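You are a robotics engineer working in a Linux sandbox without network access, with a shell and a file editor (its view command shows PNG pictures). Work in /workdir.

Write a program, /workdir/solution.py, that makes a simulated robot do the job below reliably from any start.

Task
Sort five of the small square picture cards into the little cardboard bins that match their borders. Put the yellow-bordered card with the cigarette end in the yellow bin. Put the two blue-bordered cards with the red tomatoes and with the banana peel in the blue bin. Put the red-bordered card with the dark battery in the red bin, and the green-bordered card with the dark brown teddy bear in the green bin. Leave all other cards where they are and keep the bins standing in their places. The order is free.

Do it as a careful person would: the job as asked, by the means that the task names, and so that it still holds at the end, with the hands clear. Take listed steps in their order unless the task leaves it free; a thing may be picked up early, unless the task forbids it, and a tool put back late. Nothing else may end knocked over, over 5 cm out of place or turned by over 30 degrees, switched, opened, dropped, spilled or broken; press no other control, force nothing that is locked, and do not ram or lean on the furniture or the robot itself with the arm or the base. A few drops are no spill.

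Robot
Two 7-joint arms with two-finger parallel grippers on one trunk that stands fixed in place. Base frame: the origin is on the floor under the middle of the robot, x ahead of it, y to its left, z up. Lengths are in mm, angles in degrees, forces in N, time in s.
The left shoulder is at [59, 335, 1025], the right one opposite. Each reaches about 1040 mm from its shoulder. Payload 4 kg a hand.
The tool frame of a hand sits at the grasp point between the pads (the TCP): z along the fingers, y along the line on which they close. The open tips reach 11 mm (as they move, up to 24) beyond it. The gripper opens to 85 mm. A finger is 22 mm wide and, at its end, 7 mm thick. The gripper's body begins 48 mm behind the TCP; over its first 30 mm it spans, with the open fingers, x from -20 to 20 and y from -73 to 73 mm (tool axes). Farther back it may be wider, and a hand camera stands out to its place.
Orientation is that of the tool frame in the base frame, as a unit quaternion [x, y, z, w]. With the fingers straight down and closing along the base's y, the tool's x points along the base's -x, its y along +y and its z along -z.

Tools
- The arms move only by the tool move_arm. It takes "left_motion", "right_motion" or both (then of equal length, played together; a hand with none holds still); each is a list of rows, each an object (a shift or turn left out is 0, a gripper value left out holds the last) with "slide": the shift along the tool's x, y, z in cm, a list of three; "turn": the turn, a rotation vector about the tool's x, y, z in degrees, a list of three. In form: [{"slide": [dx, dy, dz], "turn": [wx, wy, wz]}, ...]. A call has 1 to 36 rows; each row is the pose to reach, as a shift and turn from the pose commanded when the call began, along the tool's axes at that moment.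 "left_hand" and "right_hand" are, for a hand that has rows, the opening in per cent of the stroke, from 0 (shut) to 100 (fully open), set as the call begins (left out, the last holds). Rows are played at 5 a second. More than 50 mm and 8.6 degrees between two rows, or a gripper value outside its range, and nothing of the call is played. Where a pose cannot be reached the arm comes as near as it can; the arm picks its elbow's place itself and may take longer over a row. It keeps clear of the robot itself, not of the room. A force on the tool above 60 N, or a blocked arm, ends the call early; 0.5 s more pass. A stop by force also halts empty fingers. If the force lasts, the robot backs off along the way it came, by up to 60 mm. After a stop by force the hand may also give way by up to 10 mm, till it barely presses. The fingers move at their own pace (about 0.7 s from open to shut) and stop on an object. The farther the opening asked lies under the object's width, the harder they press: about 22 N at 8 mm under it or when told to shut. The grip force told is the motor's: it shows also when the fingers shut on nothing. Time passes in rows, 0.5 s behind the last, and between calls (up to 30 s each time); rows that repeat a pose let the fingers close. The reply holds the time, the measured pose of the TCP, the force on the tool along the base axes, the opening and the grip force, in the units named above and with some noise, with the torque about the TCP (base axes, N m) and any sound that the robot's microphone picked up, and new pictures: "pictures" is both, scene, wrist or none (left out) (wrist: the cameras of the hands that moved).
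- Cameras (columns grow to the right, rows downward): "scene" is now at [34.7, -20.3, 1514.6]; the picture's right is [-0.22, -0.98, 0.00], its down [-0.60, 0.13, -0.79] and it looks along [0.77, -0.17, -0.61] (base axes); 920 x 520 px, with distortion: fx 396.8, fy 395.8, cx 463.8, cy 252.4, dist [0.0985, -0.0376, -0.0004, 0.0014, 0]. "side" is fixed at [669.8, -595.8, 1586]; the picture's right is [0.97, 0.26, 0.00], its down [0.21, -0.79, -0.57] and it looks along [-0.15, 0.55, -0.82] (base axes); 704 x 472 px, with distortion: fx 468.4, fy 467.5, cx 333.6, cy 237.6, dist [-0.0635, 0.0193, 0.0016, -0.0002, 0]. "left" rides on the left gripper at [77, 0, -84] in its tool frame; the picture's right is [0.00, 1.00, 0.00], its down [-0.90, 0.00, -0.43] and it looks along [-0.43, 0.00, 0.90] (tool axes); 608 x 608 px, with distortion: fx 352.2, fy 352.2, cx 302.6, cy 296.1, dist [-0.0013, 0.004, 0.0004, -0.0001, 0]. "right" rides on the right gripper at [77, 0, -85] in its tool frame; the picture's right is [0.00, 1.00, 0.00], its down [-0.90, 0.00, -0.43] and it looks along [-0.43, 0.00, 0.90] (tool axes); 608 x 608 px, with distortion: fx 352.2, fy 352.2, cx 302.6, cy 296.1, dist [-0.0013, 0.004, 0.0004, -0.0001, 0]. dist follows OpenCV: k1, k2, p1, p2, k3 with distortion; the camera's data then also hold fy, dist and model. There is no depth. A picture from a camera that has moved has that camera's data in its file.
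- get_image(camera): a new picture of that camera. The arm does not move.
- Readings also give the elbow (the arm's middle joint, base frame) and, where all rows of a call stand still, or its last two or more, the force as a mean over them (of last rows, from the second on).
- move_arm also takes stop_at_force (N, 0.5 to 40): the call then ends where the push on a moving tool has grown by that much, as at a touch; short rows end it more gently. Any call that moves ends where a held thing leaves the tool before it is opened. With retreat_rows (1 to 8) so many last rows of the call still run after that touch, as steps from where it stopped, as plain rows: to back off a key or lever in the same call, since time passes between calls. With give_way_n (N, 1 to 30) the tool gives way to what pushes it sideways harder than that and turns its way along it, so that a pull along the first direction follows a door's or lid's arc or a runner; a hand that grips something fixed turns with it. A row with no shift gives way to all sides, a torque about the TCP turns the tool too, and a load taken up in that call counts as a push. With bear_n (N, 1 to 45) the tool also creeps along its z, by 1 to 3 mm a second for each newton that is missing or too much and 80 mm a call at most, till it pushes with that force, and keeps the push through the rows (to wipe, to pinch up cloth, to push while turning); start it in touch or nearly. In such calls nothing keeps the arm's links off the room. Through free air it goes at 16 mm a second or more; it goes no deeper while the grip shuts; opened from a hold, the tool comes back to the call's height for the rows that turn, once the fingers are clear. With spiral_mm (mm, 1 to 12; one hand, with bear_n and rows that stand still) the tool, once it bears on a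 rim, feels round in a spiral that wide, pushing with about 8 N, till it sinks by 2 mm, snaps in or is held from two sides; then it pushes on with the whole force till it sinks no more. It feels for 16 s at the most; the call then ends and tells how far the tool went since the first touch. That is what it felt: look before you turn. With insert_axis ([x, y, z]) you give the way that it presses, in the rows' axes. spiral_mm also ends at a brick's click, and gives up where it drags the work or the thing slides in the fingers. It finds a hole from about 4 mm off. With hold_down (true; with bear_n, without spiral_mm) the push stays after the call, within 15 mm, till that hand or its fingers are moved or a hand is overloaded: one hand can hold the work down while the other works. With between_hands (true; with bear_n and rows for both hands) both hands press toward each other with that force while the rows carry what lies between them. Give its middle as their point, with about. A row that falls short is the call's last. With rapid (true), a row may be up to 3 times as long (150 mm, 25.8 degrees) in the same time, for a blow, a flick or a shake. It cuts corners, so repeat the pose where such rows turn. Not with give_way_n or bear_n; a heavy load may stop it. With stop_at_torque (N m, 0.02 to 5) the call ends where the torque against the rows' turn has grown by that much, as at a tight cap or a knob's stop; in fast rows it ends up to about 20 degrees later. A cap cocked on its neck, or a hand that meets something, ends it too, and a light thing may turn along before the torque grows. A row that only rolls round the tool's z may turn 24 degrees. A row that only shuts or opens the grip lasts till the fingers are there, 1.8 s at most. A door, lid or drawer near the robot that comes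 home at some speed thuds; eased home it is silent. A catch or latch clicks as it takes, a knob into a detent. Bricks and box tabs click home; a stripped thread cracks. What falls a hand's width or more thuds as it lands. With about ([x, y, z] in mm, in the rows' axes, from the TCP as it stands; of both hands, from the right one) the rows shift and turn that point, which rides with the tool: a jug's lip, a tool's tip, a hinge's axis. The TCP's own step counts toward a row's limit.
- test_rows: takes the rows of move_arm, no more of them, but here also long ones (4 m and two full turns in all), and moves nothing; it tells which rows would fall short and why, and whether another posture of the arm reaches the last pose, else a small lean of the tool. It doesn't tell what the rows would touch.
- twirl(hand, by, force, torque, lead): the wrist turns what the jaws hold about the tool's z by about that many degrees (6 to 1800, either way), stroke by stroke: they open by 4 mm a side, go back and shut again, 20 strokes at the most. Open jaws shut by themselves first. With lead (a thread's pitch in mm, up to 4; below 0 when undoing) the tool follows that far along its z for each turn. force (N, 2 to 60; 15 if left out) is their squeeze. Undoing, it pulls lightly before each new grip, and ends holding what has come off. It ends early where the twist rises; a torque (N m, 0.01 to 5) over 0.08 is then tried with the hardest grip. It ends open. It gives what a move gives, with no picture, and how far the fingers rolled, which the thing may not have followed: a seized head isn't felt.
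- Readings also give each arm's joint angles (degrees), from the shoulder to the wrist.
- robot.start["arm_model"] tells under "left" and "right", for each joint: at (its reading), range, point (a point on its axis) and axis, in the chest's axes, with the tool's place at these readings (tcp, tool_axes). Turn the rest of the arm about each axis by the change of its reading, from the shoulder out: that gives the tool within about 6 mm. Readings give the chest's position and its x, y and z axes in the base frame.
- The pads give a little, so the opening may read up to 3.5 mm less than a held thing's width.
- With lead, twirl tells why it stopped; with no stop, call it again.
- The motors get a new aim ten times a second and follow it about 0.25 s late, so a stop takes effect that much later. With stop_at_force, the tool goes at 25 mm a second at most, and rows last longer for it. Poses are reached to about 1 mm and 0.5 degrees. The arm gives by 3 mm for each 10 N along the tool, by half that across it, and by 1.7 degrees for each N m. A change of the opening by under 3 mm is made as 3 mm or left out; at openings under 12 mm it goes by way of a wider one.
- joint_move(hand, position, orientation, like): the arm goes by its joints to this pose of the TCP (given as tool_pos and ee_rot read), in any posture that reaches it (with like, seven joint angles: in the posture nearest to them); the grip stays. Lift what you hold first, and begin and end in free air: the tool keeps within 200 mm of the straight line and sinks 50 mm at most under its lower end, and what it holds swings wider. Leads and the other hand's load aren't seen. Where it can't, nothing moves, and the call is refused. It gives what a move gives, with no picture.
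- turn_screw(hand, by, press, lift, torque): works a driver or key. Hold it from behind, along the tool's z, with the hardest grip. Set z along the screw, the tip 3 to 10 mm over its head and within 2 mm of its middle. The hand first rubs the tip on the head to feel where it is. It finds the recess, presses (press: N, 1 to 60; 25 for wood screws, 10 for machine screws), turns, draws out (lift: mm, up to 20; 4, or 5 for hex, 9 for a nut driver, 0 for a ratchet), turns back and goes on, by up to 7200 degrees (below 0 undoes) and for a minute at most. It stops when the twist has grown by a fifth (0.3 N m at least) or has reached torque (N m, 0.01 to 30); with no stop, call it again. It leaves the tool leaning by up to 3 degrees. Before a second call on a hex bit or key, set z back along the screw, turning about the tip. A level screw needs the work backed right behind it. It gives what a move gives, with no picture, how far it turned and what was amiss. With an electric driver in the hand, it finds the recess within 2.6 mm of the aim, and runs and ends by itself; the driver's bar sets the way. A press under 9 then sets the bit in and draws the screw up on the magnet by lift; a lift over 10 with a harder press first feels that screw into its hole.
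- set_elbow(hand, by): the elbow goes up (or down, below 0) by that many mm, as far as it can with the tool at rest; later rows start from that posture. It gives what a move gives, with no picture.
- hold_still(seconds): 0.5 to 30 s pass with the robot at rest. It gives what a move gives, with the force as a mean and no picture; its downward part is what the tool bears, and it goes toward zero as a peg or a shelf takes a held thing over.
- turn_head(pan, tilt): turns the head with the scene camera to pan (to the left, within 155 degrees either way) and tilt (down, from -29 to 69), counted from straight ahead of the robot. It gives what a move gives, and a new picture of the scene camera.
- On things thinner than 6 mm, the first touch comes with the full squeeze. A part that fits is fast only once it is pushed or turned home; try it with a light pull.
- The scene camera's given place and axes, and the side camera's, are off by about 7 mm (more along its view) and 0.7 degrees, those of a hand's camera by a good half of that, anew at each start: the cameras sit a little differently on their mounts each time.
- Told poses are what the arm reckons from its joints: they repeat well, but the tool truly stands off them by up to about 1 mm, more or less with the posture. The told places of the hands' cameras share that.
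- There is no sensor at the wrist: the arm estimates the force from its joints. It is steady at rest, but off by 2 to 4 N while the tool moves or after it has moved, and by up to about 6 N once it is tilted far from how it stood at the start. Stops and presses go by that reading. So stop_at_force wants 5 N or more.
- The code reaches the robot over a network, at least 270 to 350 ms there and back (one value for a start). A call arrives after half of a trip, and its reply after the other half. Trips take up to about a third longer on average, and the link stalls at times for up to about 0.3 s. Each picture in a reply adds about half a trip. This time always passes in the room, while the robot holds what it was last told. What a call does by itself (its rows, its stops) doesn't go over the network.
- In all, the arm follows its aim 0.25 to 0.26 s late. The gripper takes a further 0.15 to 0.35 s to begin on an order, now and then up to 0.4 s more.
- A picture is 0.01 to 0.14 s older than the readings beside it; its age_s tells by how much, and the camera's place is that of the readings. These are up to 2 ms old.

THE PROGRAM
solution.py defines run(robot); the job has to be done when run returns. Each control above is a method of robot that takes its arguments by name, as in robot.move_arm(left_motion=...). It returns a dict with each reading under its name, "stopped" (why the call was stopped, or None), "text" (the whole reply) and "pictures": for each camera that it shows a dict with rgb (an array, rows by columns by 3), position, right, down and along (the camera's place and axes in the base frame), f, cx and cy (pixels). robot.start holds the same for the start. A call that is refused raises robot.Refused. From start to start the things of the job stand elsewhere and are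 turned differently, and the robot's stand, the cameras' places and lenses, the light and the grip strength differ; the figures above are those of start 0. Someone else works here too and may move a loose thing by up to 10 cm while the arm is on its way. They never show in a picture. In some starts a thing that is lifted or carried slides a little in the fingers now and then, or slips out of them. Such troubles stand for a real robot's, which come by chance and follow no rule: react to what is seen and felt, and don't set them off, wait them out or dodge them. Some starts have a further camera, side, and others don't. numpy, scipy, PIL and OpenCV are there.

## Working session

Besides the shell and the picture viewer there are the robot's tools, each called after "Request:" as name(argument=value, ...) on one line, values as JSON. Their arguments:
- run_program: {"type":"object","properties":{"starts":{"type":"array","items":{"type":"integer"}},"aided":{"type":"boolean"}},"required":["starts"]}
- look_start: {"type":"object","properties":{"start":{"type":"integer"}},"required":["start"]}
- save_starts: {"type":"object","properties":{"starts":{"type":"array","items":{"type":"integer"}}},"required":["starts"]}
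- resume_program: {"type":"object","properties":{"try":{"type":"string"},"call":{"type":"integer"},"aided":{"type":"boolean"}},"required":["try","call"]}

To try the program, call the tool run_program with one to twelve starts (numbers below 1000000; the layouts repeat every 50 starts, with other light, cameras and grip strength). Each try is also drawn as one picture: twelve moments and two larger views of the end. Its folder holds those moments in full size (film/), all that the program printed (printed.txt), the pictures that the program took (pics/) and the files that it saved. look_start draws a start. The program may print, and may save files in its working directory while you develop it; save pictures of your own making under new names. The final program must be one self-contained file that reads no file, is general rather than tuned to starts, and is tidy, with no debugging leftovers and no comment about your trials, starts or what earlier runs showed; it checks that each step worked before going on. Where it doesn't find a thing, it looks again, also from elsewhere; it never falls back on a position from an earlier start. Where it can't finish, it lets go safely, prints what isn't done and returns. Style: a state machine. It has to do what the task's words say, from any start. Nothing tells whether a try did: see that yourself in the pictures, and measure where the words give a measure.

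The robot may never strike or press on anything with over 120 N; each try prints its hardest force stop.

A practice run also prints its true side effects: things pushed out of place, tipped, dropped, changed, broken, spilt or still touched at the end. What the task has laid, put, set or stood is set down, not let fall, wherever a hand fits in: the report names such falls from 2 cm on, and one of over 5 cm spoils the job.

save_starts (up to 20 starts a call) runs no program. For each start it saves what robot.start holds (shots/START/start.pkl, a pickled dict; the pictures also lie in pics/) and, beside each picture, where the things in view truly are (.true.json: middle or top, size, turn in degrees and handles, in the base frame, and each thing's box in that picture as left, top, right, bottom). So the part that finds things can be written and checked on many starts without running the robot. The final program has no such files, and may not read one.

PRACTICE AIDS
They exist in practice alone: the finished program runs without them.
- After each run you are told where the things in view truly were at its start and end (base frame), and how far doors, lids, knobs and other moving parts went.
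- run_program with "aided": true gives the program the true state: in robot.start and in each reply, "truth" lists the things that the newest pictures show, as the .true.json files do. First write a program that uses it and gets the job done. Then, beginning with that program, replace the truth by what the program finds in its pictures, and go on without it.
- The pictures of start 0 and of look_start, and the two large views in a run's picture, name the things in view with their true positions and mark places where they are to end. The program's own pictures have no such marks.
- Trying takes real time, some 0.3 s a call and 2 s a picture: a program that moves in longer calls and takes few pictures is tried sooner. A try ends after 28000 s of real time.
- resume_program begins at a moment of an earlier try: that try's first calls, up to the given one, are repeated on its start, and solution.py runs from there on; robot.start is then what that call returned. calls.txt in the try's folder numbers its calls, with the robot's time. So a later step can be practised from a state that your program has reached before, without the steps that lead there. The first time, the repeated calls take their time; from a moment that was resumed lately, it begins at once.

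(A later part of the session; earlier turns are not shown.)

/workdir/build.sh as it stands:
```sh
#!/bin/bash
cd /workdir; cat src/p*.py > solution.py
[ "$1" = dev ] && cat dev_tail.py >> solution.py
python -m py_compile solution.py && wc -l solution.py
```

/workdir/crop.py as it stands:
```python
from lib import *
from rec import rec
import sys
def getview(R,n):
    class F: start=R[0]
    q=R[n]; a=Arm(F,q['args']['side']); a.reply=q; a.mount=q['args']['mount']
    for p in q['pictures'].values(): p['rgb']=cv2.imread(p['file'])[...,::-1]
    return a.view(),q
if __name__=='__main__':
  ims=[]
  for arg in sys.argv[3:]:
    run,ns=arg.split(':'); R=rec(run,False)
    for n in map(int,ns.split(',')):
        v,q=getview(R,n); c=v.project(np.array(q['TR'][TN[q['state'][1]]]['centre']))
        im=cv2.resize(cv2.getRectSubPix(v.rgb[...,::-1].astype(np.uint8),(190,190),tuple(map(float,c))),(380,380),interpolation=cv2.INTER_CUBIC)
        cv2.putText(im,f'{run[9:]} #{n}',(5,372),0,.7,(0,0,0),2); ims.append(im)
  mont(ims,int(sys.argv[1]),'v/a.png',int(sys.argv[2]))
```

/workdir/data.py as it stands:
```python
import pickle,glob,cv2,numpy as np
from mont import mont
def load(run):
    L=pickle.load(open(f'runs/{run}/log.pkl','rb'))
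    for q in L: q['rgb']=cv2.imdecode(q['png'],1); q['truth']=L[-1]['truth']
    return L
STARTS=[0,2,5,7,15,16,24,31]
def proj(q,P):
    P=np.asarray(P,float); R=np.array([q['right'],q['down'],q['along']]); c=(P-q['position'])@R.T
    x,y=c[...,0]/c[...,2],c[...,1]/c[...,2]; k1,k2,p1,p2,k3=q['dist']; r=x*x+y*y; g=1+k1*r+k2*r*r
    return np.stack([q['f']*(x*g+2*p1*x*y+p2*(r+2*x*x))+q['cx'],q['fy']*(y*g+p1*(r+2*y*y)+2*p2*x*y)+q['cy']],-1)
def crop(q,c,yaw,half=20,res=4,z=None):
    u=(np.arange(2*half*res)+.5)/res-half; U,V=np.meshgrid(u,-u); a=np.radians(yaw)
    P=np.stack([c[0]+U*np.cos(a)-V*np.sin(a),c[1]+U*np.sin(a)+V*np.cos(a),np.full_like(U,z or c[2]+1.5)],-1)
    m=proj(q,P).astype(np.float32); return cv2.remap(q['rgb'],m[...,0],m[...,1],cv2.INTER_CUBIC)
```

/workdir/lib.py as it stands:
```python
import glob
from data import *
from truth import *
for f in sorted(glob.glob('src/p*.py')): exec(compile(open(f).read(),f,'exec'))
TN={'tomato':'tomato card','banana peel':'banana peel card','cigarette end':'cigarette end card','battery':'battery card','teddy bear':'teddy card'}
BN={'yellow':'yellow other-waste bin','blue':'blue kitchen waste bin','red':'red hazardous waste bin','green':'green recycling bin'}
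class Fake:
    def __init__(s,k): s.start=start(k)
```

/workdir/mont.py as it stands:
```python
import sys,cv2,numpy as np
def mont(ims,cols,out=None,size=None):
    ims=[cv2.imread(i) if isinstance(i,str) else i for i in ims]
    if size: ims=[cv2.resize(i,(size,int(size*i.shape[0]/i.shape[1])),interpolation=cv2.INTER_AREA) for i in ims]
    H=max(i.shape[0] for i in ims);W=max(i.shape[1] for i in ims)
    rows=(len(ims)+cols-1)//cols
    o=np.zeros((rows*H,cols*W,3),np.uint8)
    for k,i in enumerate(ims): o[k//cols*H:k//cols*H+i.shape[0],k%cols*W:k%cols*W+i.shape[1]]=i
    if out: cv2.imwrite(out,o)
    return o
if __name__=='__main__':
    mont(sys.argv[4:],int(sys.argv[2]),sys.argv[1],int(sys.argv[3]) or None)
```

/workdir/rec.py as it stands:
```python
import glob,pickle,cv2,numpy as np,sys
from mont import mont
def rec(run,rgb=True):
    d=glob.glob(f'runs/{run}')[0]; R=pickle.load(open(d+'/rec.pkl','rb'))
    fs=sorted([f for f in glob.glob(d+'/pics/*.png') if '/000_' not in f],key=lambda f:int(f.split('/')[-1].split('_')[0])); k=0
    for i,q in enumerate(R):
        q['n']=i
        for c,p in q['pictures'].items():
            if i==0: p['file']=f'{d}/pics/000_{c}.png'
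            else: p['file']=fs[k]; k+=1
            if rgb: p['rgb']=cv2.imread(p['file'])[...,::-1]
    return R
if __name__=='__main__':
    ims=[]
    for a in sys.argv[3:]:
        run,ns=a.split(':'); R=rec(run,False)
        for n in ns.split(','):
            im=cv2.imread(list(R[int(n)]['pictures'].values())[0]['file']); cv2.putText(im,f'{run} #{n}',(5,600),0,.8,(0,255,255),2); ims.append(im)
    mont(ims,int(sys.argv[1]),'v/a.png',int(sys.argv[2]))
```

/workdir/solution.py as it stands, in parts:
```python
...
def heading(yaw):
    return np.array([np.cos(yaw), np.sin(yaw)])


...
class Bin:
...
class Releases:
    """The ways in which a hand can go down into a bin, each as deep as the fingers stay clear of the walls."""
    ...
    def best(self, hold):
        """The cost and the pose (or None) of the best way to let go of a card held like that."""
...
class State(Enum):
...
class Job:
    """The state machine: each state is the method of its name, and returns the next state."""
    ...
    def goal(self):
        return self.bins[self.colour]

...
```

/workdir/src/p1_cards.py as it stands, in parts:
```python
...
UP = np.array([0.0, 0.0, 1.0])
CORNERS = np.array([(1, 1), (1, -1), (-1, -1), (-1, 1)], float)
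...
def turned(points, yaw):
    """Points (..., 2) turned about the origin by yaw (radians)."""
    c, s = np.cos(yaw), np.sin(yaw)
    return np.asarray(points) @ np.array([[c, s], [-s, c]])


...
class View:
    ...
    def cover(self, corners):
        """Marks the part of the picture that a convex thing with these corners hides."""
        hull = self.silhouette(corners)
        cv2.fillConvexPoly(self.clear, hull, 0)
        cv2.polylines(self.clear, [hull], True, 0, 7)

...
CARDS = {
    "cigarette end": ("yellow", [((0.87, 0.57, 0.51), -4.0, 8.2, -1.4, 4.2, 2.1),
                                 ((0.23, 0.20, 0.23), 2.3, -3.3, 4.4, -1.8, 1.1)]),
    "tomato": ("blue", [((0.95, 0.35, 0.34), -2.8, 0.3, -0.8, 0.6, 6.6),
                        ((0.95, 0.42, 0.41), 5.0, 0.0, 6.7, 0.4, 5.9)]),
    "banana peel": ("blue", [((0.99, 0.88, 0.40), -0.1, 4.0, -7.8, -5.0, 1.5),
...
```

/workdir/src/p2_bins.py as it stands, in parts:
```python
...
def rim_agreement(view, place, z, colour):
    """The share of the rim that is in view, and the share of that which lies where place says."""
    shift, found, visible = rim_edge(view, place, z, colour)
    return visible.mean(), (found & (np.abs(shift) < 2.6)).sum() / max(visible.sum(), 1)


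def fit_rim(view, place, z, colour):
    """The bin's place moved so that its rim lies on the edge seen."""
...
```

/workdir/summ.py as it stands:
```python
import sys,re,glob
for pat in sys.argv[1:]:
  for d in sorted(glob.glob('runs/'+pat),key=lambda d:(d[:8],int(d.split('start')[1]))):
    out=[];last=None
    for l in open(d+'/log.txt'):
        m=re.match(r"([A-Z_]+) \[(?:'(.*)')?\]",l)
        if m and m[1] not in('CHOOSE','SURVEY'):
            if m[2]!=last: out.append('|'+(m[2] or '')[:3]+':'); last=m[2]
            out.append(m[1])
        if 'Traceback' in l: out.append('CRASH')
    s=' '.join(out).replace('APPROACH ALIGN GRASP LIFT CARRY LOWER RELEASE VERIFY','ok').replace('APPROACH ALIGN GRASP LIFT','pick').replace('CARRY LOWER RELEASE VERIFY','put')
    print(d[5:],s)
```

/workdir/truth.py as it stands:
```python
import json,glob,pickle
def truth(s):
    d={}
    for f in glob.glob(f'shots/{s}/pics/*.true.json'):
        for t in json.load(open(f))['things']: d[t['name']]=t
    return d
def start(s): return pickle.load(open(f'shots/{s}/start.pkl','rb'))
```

```bash
cd /workdir && python summ.py '017_*'; grep -h -B14 -A10 '^RECOVER' runs/017_start89/log.txt runs/017_start50/log.txt | grep -v 'bin ' | cut -c1-220 | tail -66
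```

```text
017_start50 |cig: ok |tom: ok |ban: ok |bat: pick CARRY LOWER RECOVER RELEASE VERIFY |ted: ok |: FINISH
017_start51 |cig: ok |tom: ok |ban: ok |bat: ok |ted: ok |: FINISH
017_start52 |cig: ok |tom: ok |ban: pick CARRY RECOVER RELEASE VERIFY |bat: ok |ted: APPROACH ALIGN VERIFY ok |: FINISH
017_start54 |cig: ok |tom: pick CARRY RECOVER RELEASE VERIFY APPROACH DRAG VERIFY ok |ban: ok |bat: pick CARRY RECOVER RELEASE VERIFY |ted: ok |: FINISH
017_start55 |cig: ok |tom: ok |ban: ok |bat: ok |ted: ok |: FINISH
017_start57 |cig: SEARCH APPROACH DRAG VERIFY ok |tom: pick CARRY put |ban: ok |bat: ok |ted: ok |: FINISH
017_start65 |cig: SEARCH ok |tom: pick CARRY RECOVER RELEASE VERIFY pick CARRY RECOVER RELEASE VERIFY APPROACH ALIGN VERIFY ok |ban: ok |bat: ok |ted: ok |: FINISH
017_start69 |cig: APPROACH ALIGN VERIFY ok |tom: ok |ban: ok |bat: ok |ted: ok |: FINISH
017_start72 |cig: ok |tom: ok |ban: ok |bat: ok |ted: ok |: FINISH
017_start89 |cig: ok |tom: ok |ban: APPROACH ALIGN VERIFY pick RECOVER RELEASE VERIFY ok |bat: pick CARRY LOWER RECOVER RELEASE VERIFY |ted: pick CARRY LOWER RECOVER RELEASE VERIFY |: FINISH
     hold [-6.9, 0.0, 23.2] 13.4 -> ([-6.9, 0.0, 23.2], 13.4) 0
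CARRY ['battery']
      TRUTH battery card [729.0, 117.0, 827.0] -> [870.0, 14.0, 833.0] -155.0 18
   #61 t246.2 l n13 [863.0, 12.7, 856.1] yaw -67 lean [22.8, -15.1] err [0.3, 0.9, -0.8] 0.2 op 29.9 18.0 F 1.2 PIC 
     hold [-6.9, 0.0, 23.2] 13.4 -> ([-7.4, 0.0, 23.0], 13.4) 0
     rim [0.71 0.85]
LOWER ['battery']
      TRUTH battery card [870.0, 14.0, 833.0] -> [872.0, 16.0, 763.0] -150.0 0
   #62 t249.7 l n13 [862.4, 11.9, 809.3] yaw -66 lean [22.7, -14.5] err [0.1, 0.4, 2.9] 0.1 op 25.3 0.0 F 0.5  stopped in row 12 (left hand): the held thing left the tool; the commanded pose is now the measured one
RECOVER ['battery']
RELEASE ['battery']
   #63 t252.1 l n5 [862.5, 12.3, 812.2] yaw -66 lean [22.7, -14.6] err [0.3, 0.1, -0.3] 0.0 op 35.2 0.0 F 0.5  
VERIFY ['battery']
   #64 t253.7 l n4 [862.6, 12.4, 856.0] yaw -66 lean [23.0, -14.7] err [-0.4, 0.2, 0.8] 0.3 op 35.2 0.0 F 1.4  
   #65 t256.6 l n9 [816.0, 36.9, 932.3] yaw -21 lean [20.5, -8.0] err [-0.2, -0.1, 0.6] 0.1 op 35.2 0.1 F 0.5 PIC 
     cards [('bat', 0.96, [0.6, 0.5]), ('bat', 0.51, [152.0, -109.9])]
CHOOSE ['battery']
   #66 t266.2 l n16 [480.1, 500.0, 1074.8] yaw 0 lean [0.0, 0.0] err [0.0, -0.5, -0.2] 0.2 op 35.2 0.1 F 1.6  
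--
   #70 t284.9 r n16 [635.8, -20.7, 772.7] yaw 2 lean [30.0, 0.8] err [-0.0, 0.5, 12.3] 0.4 op 38.7 0.0 F 1.3  stopped in row 13 (right hand): the force on the tool changed by as much as was asked; the commanded pose now 
   #71 t287.1 r n5 [635.8, -20.2, 785.0] yaw 1 lean [29.9, 0.9] err [0.1, -0.1, 0.8] 0.2 op 29.9 19.0 F 2.4  
LIFT ['teddy bear']
      TRUTH teddy card [648.0, -20.0, 761.0] -> [648.0, -20.0, 827.0] 2.0 0
   #72 t289.1 r n6 [635.8, -20.2, 851.9] yaw 1 lean [30.0, 0.9] err [0.1, -0.2, -0.7] 0.1 op 29.9 18.7 F 3.9 PIC 
     hold [-2.0, 0.0, 27.3] 30.0 -> ([-2.0, 0.0, 27.3], 30.0) 0
CARRY ['teddy bear']
      TRUTH teddy card [648.0, -20.0, 827.0] -> [866.0, -244.0, 834.0] -66.0 28
   #73 t293.6 r n14 [858.7, -245.1, 861.8] yaw -74 lean [16.1, -1.4] err [0.1, -0.3, -1.2] 0.3 op 29.9 19.0 F 2.2 PIC 
     hold [-2.0, 0.0, 27.3] 30.0 -> ([-2.0, 0.0, 27.3], 30.0) 0
     rim [0.77 0.84]
LOWER ['teddy bear']
      TRUTH teddy card [866.0, -244.0, 834.0] -> [872.0, -240.0, 763.0] -77.0 0
   #74 t297.2 r n15 [861.0, -245.4, 804.3] yaw -74 lean [14.9, -1.6] err [0.3, 0.1, 10.2] 0.5 op 25.3 0.1 F 1.2  stopped in row 13 (right hand): the held thing left the tool; the commanded pose is now the measured one
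RECOVER ['teddy bear']
RELEASE ['teddy bear']
   #75 t299.4 r n5 [861.3, -245.3, 814.5] yaw -74 lean [15.3, -1.6] err [0.0, 0.2, 0.2] 0.0 op 35.2 0.1 F 1.0  
VERIFY ['teddy bear']
   #76 t301.0 r n4 [861.3, -245.2, 854.7] yaw -74 lean [16.3, -1.5] err [-0.1, -0.7, -1.2] 0.4 op 35.2 0.0 F 2.3  
   #77 t304.4 r n13 [814.8, -251.2, 937.7] yaw 6 lean [13.9, 1.5] err [-0.2, -0.2, 1.0] 0.3 op 35.2 0.0 F 3.8 PIC 
     cards [('ted', 0.9, [-1.6, 0.4]), ('ban', 0.67, [114.0, -559.1]), ('tom', 0.64, [123.2, -693.8])]
CHOOSE ['teddy bear']
FINISH []
   #78 t308.3 r n12 [479.9, -500.0, 1074.8] yaw 0 lean [0.0, 0.0] err [-0.4, 0.5, -0.4] 0.3 op 35.2 0.1 F 2.7  
--
   #46 t165.6 r n17 [636.0, -167.2, 771.4] yaw 23 lean [9.2, 3.9] err [-0.3, 0.1, 12.2] 0.2 op 39.1 0.0 F 2.1  stopped in row 13 (right hand): the force on the tool changed by as much as was asked; the commanded pose now
   #47 t168.0 r n5 [635.7, -167.1, 783.6] yaw 22 lean [9.2, 3.8] err [0.3, 0.3, 0.8] 0.1 op 30.0 14.3 F 2.6  
LIFT ['battery']
      TRUTH battery card [634.0, -169.0, 762.0] -> [633.0, -169.0, 827.0] -68.0 0
   #48 t170.1 r n6 [635.8, -167.0, 850.6] yaw 22 lean [9.2, 3.8] err [-0.2, -0.4, -0.5] 0.1 op 30.0 14.6 F 1.4 PIC 
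     hold [-6.5, 0.0, 22.8] 10.1 -> ([-6.5, 0.0, 22.8], 10.1) 0
CARRY ['battery']
      TRUTH battery card [633.0, -169.0, 827.0] -> [790.0, -94.0, 828.0] -89.0 1
   #49 t173.2 r n7 [792.5, -93.2, 850.7] yaw 2 lean [9.5, 1.1] err [0.2, -0.0, 0.5] 0.1 op 30.0 14.1 F 1.2 PIC 
     hold [-6.5, 0.0, 22.8] 10.1 -> ([-6.5, 0.0, 22.8], 10.1) 0
     rim [0.73 0.83]
LOWER ['battery']
      TRUTH battery card [790.0, -94.0, 828.0] -> [792.0, -97.0, 763.0] -89.0 0
   #50 t176.0 r n15 [795.5, -95.3, 793.0] yaw 2 lean [9.0, 0.9] err [-0.0, -0.5, 33.6] 0.7 op 25.5 0.1 F 1.2  stopped in row 8 (right hand): the held thing left the tool; the commanded pose is now the measured one
RECOVER ['battery']
RELEASE ['battery']
   #51 t178.3 r n5 [795.5, -95.8, 826.6] yaw 2 lean [9.6, 1.2] err [-0.1, 0.0, -0.1] 0.1 op 35.7 0.1 F 1.1  
VERIFY ['battery']
   #52 t179.7 r n3 [795.4, -95.8, 850.9] yaw 2 lean [9.9, 1.3] err [-0.2, 0.0, 0.5] 0.1 op 35.7 0.0 F 2.5  
   #53 t181.4 r n4 [743.3, -111.3, 943.4] yaw 18 lean [13.3, 4.3] err [-0.7, 0.2, -0.2] 0.1 op 35.7 0.1 F 0.9 PIC 
     cards [('bat', 0.89, [-1.5, 1.4]), ('cig', 0.7, [-3.7, 1.4]), ('ban', 0.66, [171.2, -501.2]), ('bat', 0.62, [132.0, -45.9])]
CHOOSE ['battery']
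```

```bash
cd /workdir && ./build.sh && cat > exp_bin.py <<'EOF'

FL=set(); _carry=Job.carry; RNG=np.random.default_rng()
def carry(self):
    if self.name in FL: return _carry(self)
    FL.add(self.name)
    if self.name=='tomato': return State.SET_DOWN
    for _ in range(200):
        b=Bin(self.goal.xy+RNG.choice([5,12,25,50,100])*heading(RNG.uniform(0,6.3)),self.goal.yaw+RNG.uniform(-.4,.4)*RNG.integers(2))
        if all(np.linalg.norm(b.xy-o.xy)>90 for o in self.bins.values() if o is not self.goal) and Releases(self.arm,b,self.table).best(self.hold)[1]: break
    print('shift',np.round(b.xy-self.goal.xy),round(np.degrees(b.yaw-self.goal.yaw)))
    self.bins[self.colour]=b
    return _carry(self)
Job.carry=carry
EOF
cat exp_bin.py dev_tail.py >> solution.py
```

```text
1458 solution.py
```

Request:
run_program(starts=[53,56,58,59], aided=true)

```text
start 53: the program ran to its end; ended at 290 s after 85 calls; force stops 0; side effects: none; picture: runs/018_start53/film.png
truly, at the start (base frame, mm): cigarette end card middle [693.0, 79.0, 761.0], turned -177.0 degrees; yellow other-waste bin middle [678.0, -92.0, 785.0], turned 59.0 degrees; tomato card middle [840.0, 287.0, 761.0], turned 175.0 degrees; blue kitchen waste bin middle [799.0, 371.0, 785.0], turned 159.0 degrees; battery card middle [616.0, 54.0, 761.0], turned 96.0 degrees; red hazardous waste bin middle [794.0, 90.0, 785.0], turned 142.0 degrees; teddy card middle [751.0, -427.0, 761.0], turned 4.0 degrees; green recycling bin middle [796.0, -272.0, 785.0], turned 48.0 degrees; banana peel card middle [691.0, 338.0, 761.0], turned 54.0 degrees
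truly, at the end (base frame, mm): cigarette end card middle [681.0, -98.0, 763.0], turned -120.0 degrees; yellow other-waste bin middle [678.0, -92.0, 785.0], turned 59.0 degrees; tomato card middle [803.0, 382.0, 763.0], turned 152.0 degrees; blue kitchen waste bin middle [799.0, 371.0, 785.0], turned 159.0 degrees; battery card middle [783.0, 182.0, 763.0], turned 54.0 degrees; red hazardous waste bin middle [784.0, 182.0, 785.0], turned 143.0 degrees; teddy card middle [797.0, -275.0, 763.0], turned 49.0 degrees; green recycling bin middle [796.0, -272.0, 785.0], turned 48.0 degrees; banana peel card middle [799.0, 378.0, 766.0], turned 70.0 degrees
shift [13. 48.] -16
shift [3. 4.] -10
shift [1. 5.] 14
shift [-15. -20.] 0
calls 83 t 290.2

start 56: the program ran to its end; ended at 353 s after 98 calls; force stops 0; side effects: none; picture: runs/018_start56/film.png
truly, at the start (base frame, mm): cigarette end card middle [743.0, -112.0, 761.0], turned -28.0 degrees; yellow other-waste bin middle [793.0, 164.0, 785.0], turned -87.0 degrees; tomato card middle [633.0, 387.0, 761.0], turned -152.0 degrees; blue kitchen waste bin middle [841.0, 358.0, 785.0], turned 80.0 degrees; battery card middle [767.0, -242.0, 761.0], turned -23.0 degrees; red hazardous waste bin middle [814.0, -48.0, 785.0], turned -174.0 degrees; teddy card middle [722.0, -42.0, 761.0], turned 171.0 degrees; green recycling bin middle [750.0, -375.0, 785.0], turned -88.0 degrees; banana peel card middle [789.0, 261.0, 761.0], turned -107.0 degrees
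truly, at the end (base frame, mm): cigarette end card middle [793.0, 168.0, 763.0], turned -86.0 degrees; yellow other-waste bin middle [793.0, 164.0, 785.0], turned -87.0 degrees; tomato card middle [844.0, 356.0, 763.0], turned -10.0 degrees; blue kitchen waste bin middle [841.0, 358.0, 785.0], turned 80.0 degrees; battery card middle [814.0, -56.0, 763.0], turned 4.0 degrees; red hazardous waste bin middle [814.0, -48.0, 785.0], turned -174.0 degrees; teddy card middle [747.0, -375.0, 763.0], turned 100.0 degrees; green recycling bin middle [750.0, -375.0, 785.0], turned -88.0 degrees; banana peel card middle [844.0, 355.0, 766.0], turned -10.0 degrees
shift [5. 2.] 0
CARRY was cut short: stopped in row 5 (left hand): the held thing left the tool; the commanded pose is now the measured one
The tomato card slipped out of the fingers.
shift [-9.  8.] 0
shift [  2. -12.] -5
shift [ 4. 11.] 23
CARRY was cut short: stopped in row 11 (right hand): the held thing left the tool; the commanded pose is now the measured one
The teddy bear card slipped out of the fingers.
calls 96 t 353.3

start 58: the program ran to its end; ended at 383 s after 104 calls; force stops 0; side effects: none; picture: runs/018_start58/film.png
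truly, at the start (base frame, mm): cigarette end card middle [751.0, -76.0, 761.0], turned 57.0 degrees; yellow other-waste bin middle [839.0, 36.0, 785.0], turned 142.0 degrees; tomato card middle [706.0, 173.0, 761.0], turned 172.0 degrees; blue kitchen waste bin middle [835.0, 204.0, 785.0], turned 119.0 degrees; battery card middle [801.0, -139.0, 761.0], turned -87.0 degrees; red hazardous waste bin middle [874.0, -72.0, 785.0], turned -90.0 degrees; teddy card middle [734.0, -374.0, 761.0], turned 170.0 degrees; green recycling bin middle [881.0, -389.0, 785.0], turned 121.0 degrees; banana peel card middle [723.0, 87.0, 761.0], turned 93.0 degrees
truly, at the end (base frame, mm): cigarette end card middle [843.0, 43.0, 763.0], turned 60.0 degrees; yellow other-waste bin middle [839.0, 36.0, 785.0], turned 142.0 degrees; tomato card middle [837.0, 208.0, 763.0], turned -151.0 degrees; blue kitchen waste bin middle [835.0, 204.0, 785.0], turned 118.0 degrees; battery card middle [874.0, -73.0, 763.0], turned -11.0 degrees; red hazardous waste bin middle [874.0, -72.0, 785.0], turned -90.0 degrees; teddy card middle [884.0, -384.0, 763.0], turned 130.0 degrees; green recycling bin middle [881.0, -389.0, 785.0], turned 121.0 degrees; banana peel card middle [836.0, 208.0, 766.0], turned 29.0 degrees
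shift [ -4. -25.] 0
shift [5. 0.] 0
shift [ 18. -17.] 0
CARRY was cut short: stopped in row 5 (right hand): the held thing left the tool; the commanded pose is now the measured one
The battery card slipped out of the fingers.
shift [34. 94.] 0
CARRY was cut short: stopped in row 10 (right hand): the held thing left the tool; the commanded pose is now the measured one
The teddy bear card slipped out of the fingers.
calls 102 t 382.9

start 59: the program ran to its end; ended at 299 s after 84 calls; force stops 0; side effects: none; picture: runs/018_start59/film.png
truly, at the start (base frame, mm): cigarette end card middle [626.0, -155.0, 761.0], turned -150.0 degrees; yellow other-waste bin middle [817.0, -65.0, 785.0], turned -6.0 degrees; tomato card middle [732.0, 337.0, 761.0], turned 4.0 degrees; blue kitchen waste bin middle [838.0, 386.0, 785.0], turned -14.0 degrees; battery card middle [750.0, -88.0, 761.0], turned -86.0 degrees; red hazardous waste bin middle [667.0, 29.0, 785.0], turned 113.0 degrees; teddy card middle [671.0, -396.0, 761.0], turned 141.0 degrees; green recycling bin middle [703.0, -212.0, 785.0], turned -150.0 degrees; banana peel card middle [754.0, 270.0, 761.0], turned -173.0 degrees
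truly, at the end (base frame, mm): cigarette end card middle [816.0, -69.0, 763.0], turned -87.0 degrees; yellow other-waste bin middle [817.0, -65.0, 785.0], turned -6.0 degrees; tomato card middle [834.0, 377.0, 763.0], turned 76.0 degrees; blue kitchen waste bin middle [838.0, 386.0, 785.0], turned -14.0 degrees; battery card middle [671.0, 26.0, 763.0], turned 23.0 degrees; red hazardous waste bin middle [667.0, 29.0, 785.0], turned 113.0 degrees; teddy card middle [702.0, -212.0, 763.0], turned -158.0 degrees; green recycling bin middle [703.0, -212.0, 785.0], turned -150.0 degrees; banana peel card middle [836.0, 386.0, 766.0], turned 167.0 degrees
shift [-4. 11.] 0
shift [ 2. 12.] 0
shift [-5. -1.] 0
shift [-10.   7.] 0
calls 82 t 299.2
```

```bash
cd /workdir && python summ.py '018_*'; grep -B14 -A32 'TRUTH red' runs/018_start53/log.txt | cut -c1-170; grep -h '^     rim' runs/018*/log.txt runs/017*/log.txt | tr -d '\n' | sed 's/     rim//g'
```

```text
018_start53 |cig: pick CARRY put |tom: pick CARRY SET_DOWN VERIFY ok |ban: pick CARRY put |bat: pick CARRY put |ted: pick CARRY put |: FINISH
018_start56 |cig: ok |tom: pick CARRY SET_DOWN VERIFY pick CARRY RECOVER RELEASE VERIFY ok |ban: pick CARRY put |bat: ok |ted: pick CARRY RECOVER RELEASE VERIFY ok |: FINISH
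018_start58 |cig: pick CARRY put |tom: pick CARRY SET_DOWN VERIFY ok |ban: APPROACH ALIGN VERIFY ok |bat: pick CARRY RECOVER RELEASE VERIFY ok |ted: pick CARRY RECOVER RELEASE VERIFY ok |: FINISH
018_start59 |cig: pick CARRY put |tom: pick CARRY SET_DOWN VERIFY ok |ban: pick CARRY put |bat: ok |ted: pick CARRY put |: FINISH
     cards [('ted', 0.97, [1.7, -0.9]), ('ban', 0.73, [251.1, -553.4]), ('tom', 0.7, [112.2, -637.8]), ('bat', 0.69, [360.8, -199.8]), ('tom', 0.52, [-355.9, -931.0]), ('
   #7 t41.3 l n7 [480.1, 500.1, 1074.7] yaw 0 lean [0.0, 0.0] err [-0.1, -0.1, 0.5] 0.4 op 85.0 0.1 F 2.0  
   table 759.65 missing set()
   cpu 8.5
CHOOSE ['cigarette end']
   plan ('right', 0, 10, 0) 0.8 True
   cpu 4.0
APPROACH ['cigarette end']
   #8 t48.6 r n13 [649.2, 49.1, 946.7] yaw 33 lean [11.8, 7.5] err [0.6, 0.3, -0.3] 0.3 op 38.6 0.2 F 1.3 PIC 
     bin yellow [678.2, -93.1] 59 [0.2, -1.1]
     bin red [795.7, 88.2] 142 [1.7, -1.8]
     cards [('bat', 0.98, [0.6, -0.2]), ('cig', 0.97, [0.6, -0.2])]
   plan ('right', 0, 10, 0) 0.8 True
ALIGN ['cigarette end']
      TRUTH red hazardous waste bin [794.0, 90.0, 785.0] -> [790.0, 128.0, 785.0] 144.0 0
   #9 t52.4 r n7 [695.9, 78.9, 851.1] yaw 3 lean [10.0, 0.6] err [-0.2, 0.3, 0.2] 0.4 op 38.6 0.1 F 2.3  
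      TRUTH red hazardous waste bin [790.0, 128.0, 785.0] -> [784.0, 182.0, 785.0] 143.0 0
   #10 t55.6 r n12 [695.9, 78.9, 797.8] yaw 3 lean [10.0, 0.6] err [-0.2, -0.5, -0.9] 0.4 op 38.6 0.0 F 2.1 PIC 
     cards [('cig', 0.91, [-0.1, -0.4])]
GRASP ['cigarette end']
   #11 t59.6 r n16 [695.2, 78.7, 771.8] yaw 2 lean [10.0, 0.4] err [0.5, 0.6, 12.3] 0.2 op 39.4 0.3 F 1.0  stopped in row 14 (right hand): the force on the tool changed b
   #12 t62.1 r n5 [695.7, 79.3, 784.1] yaw 2 lean [10.1, 0.5] err [0.0, -0.9, 1.2] 0.2 op 30.0 13.7 F 2.1  
LIFT ['cigarette end']
      TRUTH cigarette end card [693.0, 78.0, 761.0] -> [693.0, 79.0, 827.0] -177.0 0
   #13 t64.1 r n6 [695.7, 78.8, 851.3] yaw 2 lean [10.1, 0.5] err [0.1, 0.4, -1.1] 0.1 op 30.0 13.0 F 2.0 PIC 
     hold [-7.0, -0.0, 23.2] 10.2 -> ([-7.5, -0.0, 23.1], 10.2) 0
CARRY ['cigarette end']
     route [[740.6, 1.8], [699.8, -48.5]]
      TRUTH cigarette end card [693.0, 79.0, 827.0] -> [695.0, -53.0, 829.0] -136.0 9
   #14 t67.7 r n10 [699.8, -48.5, 851.6] yaw 43 lean [1.4, 0.6] err [-0.5, 0.2, 0.1] 0.3 op 30.0 13.8 F 2.0 PIC 
     hold [-7.5, -0.0, 23.1] 10.2 -> ([-7.0, 0.0, 23.2], 10.2) 0
     rim [0.73 0.03]
      TRUTH cigarette end card [695.0, -53.0, 829.0] -> [642.0, -67.0, 943.0] -154.0 3
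   #15 t70.5 r n6 [642.3, -65.9, 966.9] yaw 24 lean [12.8, 5.7] err [0.5, -0.8, 0.2] 0.6 op 30.0 13.6 F 1.6 PIC 
     rim [1. 1.]
     bin yellow [678.3, -92.6] 59 [0.3, -0.6]
CARRY ['cigarette end']
      TRUTH cigarette end card [642.0, -67.0, 943.0] -> [683.0, -98.0, 827.0] -120.0 6
   #16 t73.3 r n8 [684.6, -93.0, 851.4] yaw 59 lean [2.8, 2.8] err [0.4, 0.2, -1.1] 0.2 op 30.0 13.2 F 1.1 PIC 
     hold [-7.0, 0.0, 23.2] 10.2 -> ([-7.5, 0.0, 23.1], 10.2) 0
     rim [0.73 0.83]
LOWER ['cigarette end']
      TRUTH cigarette end card [683.0, -98.0, 827.0] -> [681.0, -98.0, 770.0] -120.0 6
   #17 t78.1 r n15 [683.5, -93.1, 792.8] yaw 59 lean [2.8, 2.8] err [0.3, 0.1, 0.5] 0.2 op 30.0 14.1 F 1.1  
RELEASE ['cigarette end']
      TRUTH cigarette end card [681.0, -98.0, 770.0] -> [681.0, -98.0, 763.0] -120.0 0
   #18 t80.1 r n5 [683.7, -93.0, 793.1] yaw 59 lean [2.9, 2.9] err [0.1, 0.0, 0.6] 0.1 op 35.1 0.1 F 1.2  
VERIFY ['cigarette end']
   #19 t81.9 r n5 [683.7, -93.0, 850.8] yaw 59 lean [2.9, 2.9] err [0.6, 0.3, 0.1] 0.1 op 35.1 0.1 F 1.6  
 [0.73 0.03] [1. 1.] [0.73 0.83] [0.73 0.83] [0.75 0.58] [1.   0.98] [0.73 1.  ] [0.73 0.74] [0.71 0.82] [0.73 0.83] [0.71 0.18] [0.73 0.8 ] [0.73 0.8 ] [1. 1.] [0.71 0.82] [0.77 0.84] [0.73 0.83] [0.71 0.41] [1.   0.96] [0.62 1.  ] [0.75 0.75] [0.6  0.72] [0.73 0.8 ] [0.62 0.1 ] [0.9 1. ] [1. 1.] [1. 1.] [0.71 0.82] [0.75 0.83] [0.73 0.74] [0.62 0.93] [0.67 0.  ] [0.73 0.89] [0.75 0.42] [1. 1.] [0.88 1.  ] [0.4 1. ] [0.69 0.91] [0.71 0.91] [0.67 0.62] [1.   0.98] [0.69 0.85] [0.69 0.85] [0.75 0.44] [0.44 0.67] [0.5  0.88] [1. 1.] [0.73 0.86] [0.71 0.85] [0.71 0.85] [0.69 0.7 ] [0.73 0.83] [0.71 0.82] [0.75 0.81] [0.71 0.85] [0.69 0.94] [0.71 0.94] [0.73 0.83] [0.75 0.83] [0.75 0.86] [0.73 0.8 ] [0.67 0.84] [0.73 0.83] [0.73 0.8 ] [0.67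 0.72] [0.75 0.83] [0.65 0.81] [0.69 0.94] [0.69 0.85] [0.73 0.86] [0.75 0.83] [0.69 0.82] [0.73 0.26] [1.  0.9] [1.   0.92] [0.71 0.82] [0.71 0.76] [0.67 1.  ] [0.73 0.83] [0.44 1.  ] [0.71 0.82] [0.69 0.73] [0.73 0.83] [0.67 0.91] [0.69 0.85] [0.62 0.97] [0.65 0.97] [0.71 0.82] [0.67 0.91] [0.71 1.  ] [0.69 1.  ] [0.54 1.  ] [0.71 0.82] [0.65 0.94] [0.65 0.9 ] [0.73 0.83] [0.73 0.83] [0.71 0.85] [0.77 0.84]
```

```bash
cd /workdir && cat > t17.py <<'EOF'
from lib import *
from crop import getview
from rec import rec
import sys
good=[];bad=[]
for d in sorted(glob.glob('runs/01[678]*')):
    run=d[5:]; R=rec(run,False)
    for n,q in enumerate(R[:-1]):
        if not n or not q['pictures'] or q['state'][0]!='CARRY' or R[n+1]['state'][0]!='LOWER': continue
        v,q=getview(R,n); name=q['state'][1]; col=CARDS[name][0]; t=q['TR'][TN[name]]; b=q['TR'][BN[col]]; s=q['args']['side']
        A=Rotation.from_quat(q[s+'_ee_rot']).as_matrix()
        g=next(R[k] for k in range(n,0,-1) if R[k]['state'][0]=='GRASP'); G=Rotation.from_quat(g[s+'_ee_rot']).as_matrix()
        nrm=A@(UP@G); ax=np.column_stack([np.cross(A[:,1],nrm),A[:,1]])
        v.cover(np.array(t['centre'])+15*CORNERS@ax.T)
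        true=Bin(np.array(b['centre'][:2]),np.radians(b['yaw']))
        p=fit_rim(v,true,810.,col); good.append(rim_agreement(v,p,810.,col))
        for sh in (-25,-15,-10,10,15,25):
            p2=fit_rim(v,Bin(true.xy+turned((0,sh),true.yaw),true.yaw),810.,col)
            if np.linalg.norm(p2.xy-p.xy)>4: bad.append((sh,)+rim_agreement(v,p2,810.,col))
        for p in q['pictures'].values(): del p['rgb']
good=np.array(good);bad=np.array(bad)
print(len(good),np.sort(good[:,1])[:15].round(2),np.sort(good[:,0])[:8].round(2))
for sh in (-25,-15,-10,10,15,25): print(sh,(bad[:,0]==sh).sum(),np.percentile(bad[bad[:,0]==sh,2],[50,80,95,100]).round(2))
EOF
python t17.py
```

```text
83 [0.85 0.85 0.85 0.86 0.86 0.86 0.9  0.9  0.9  0.9  0.93 0.96 0.96 0.97
 0.97] [0.4  0.44 0.5  0.52 0.52 0.52 0.52 0.54]
-25 83 [0.38 0.43 0.52 0.55]
-15 83 [0.47 0.53 0.6  0.63]
-10 80 [0.54 0.59 0.67 0.7 ]
10 82 [0.53 0.57 0.65 0.71]
15 83 [0.48 0.52 0.6  0.64]
25 83 [0.39 0.44 0.46 0.53]
```

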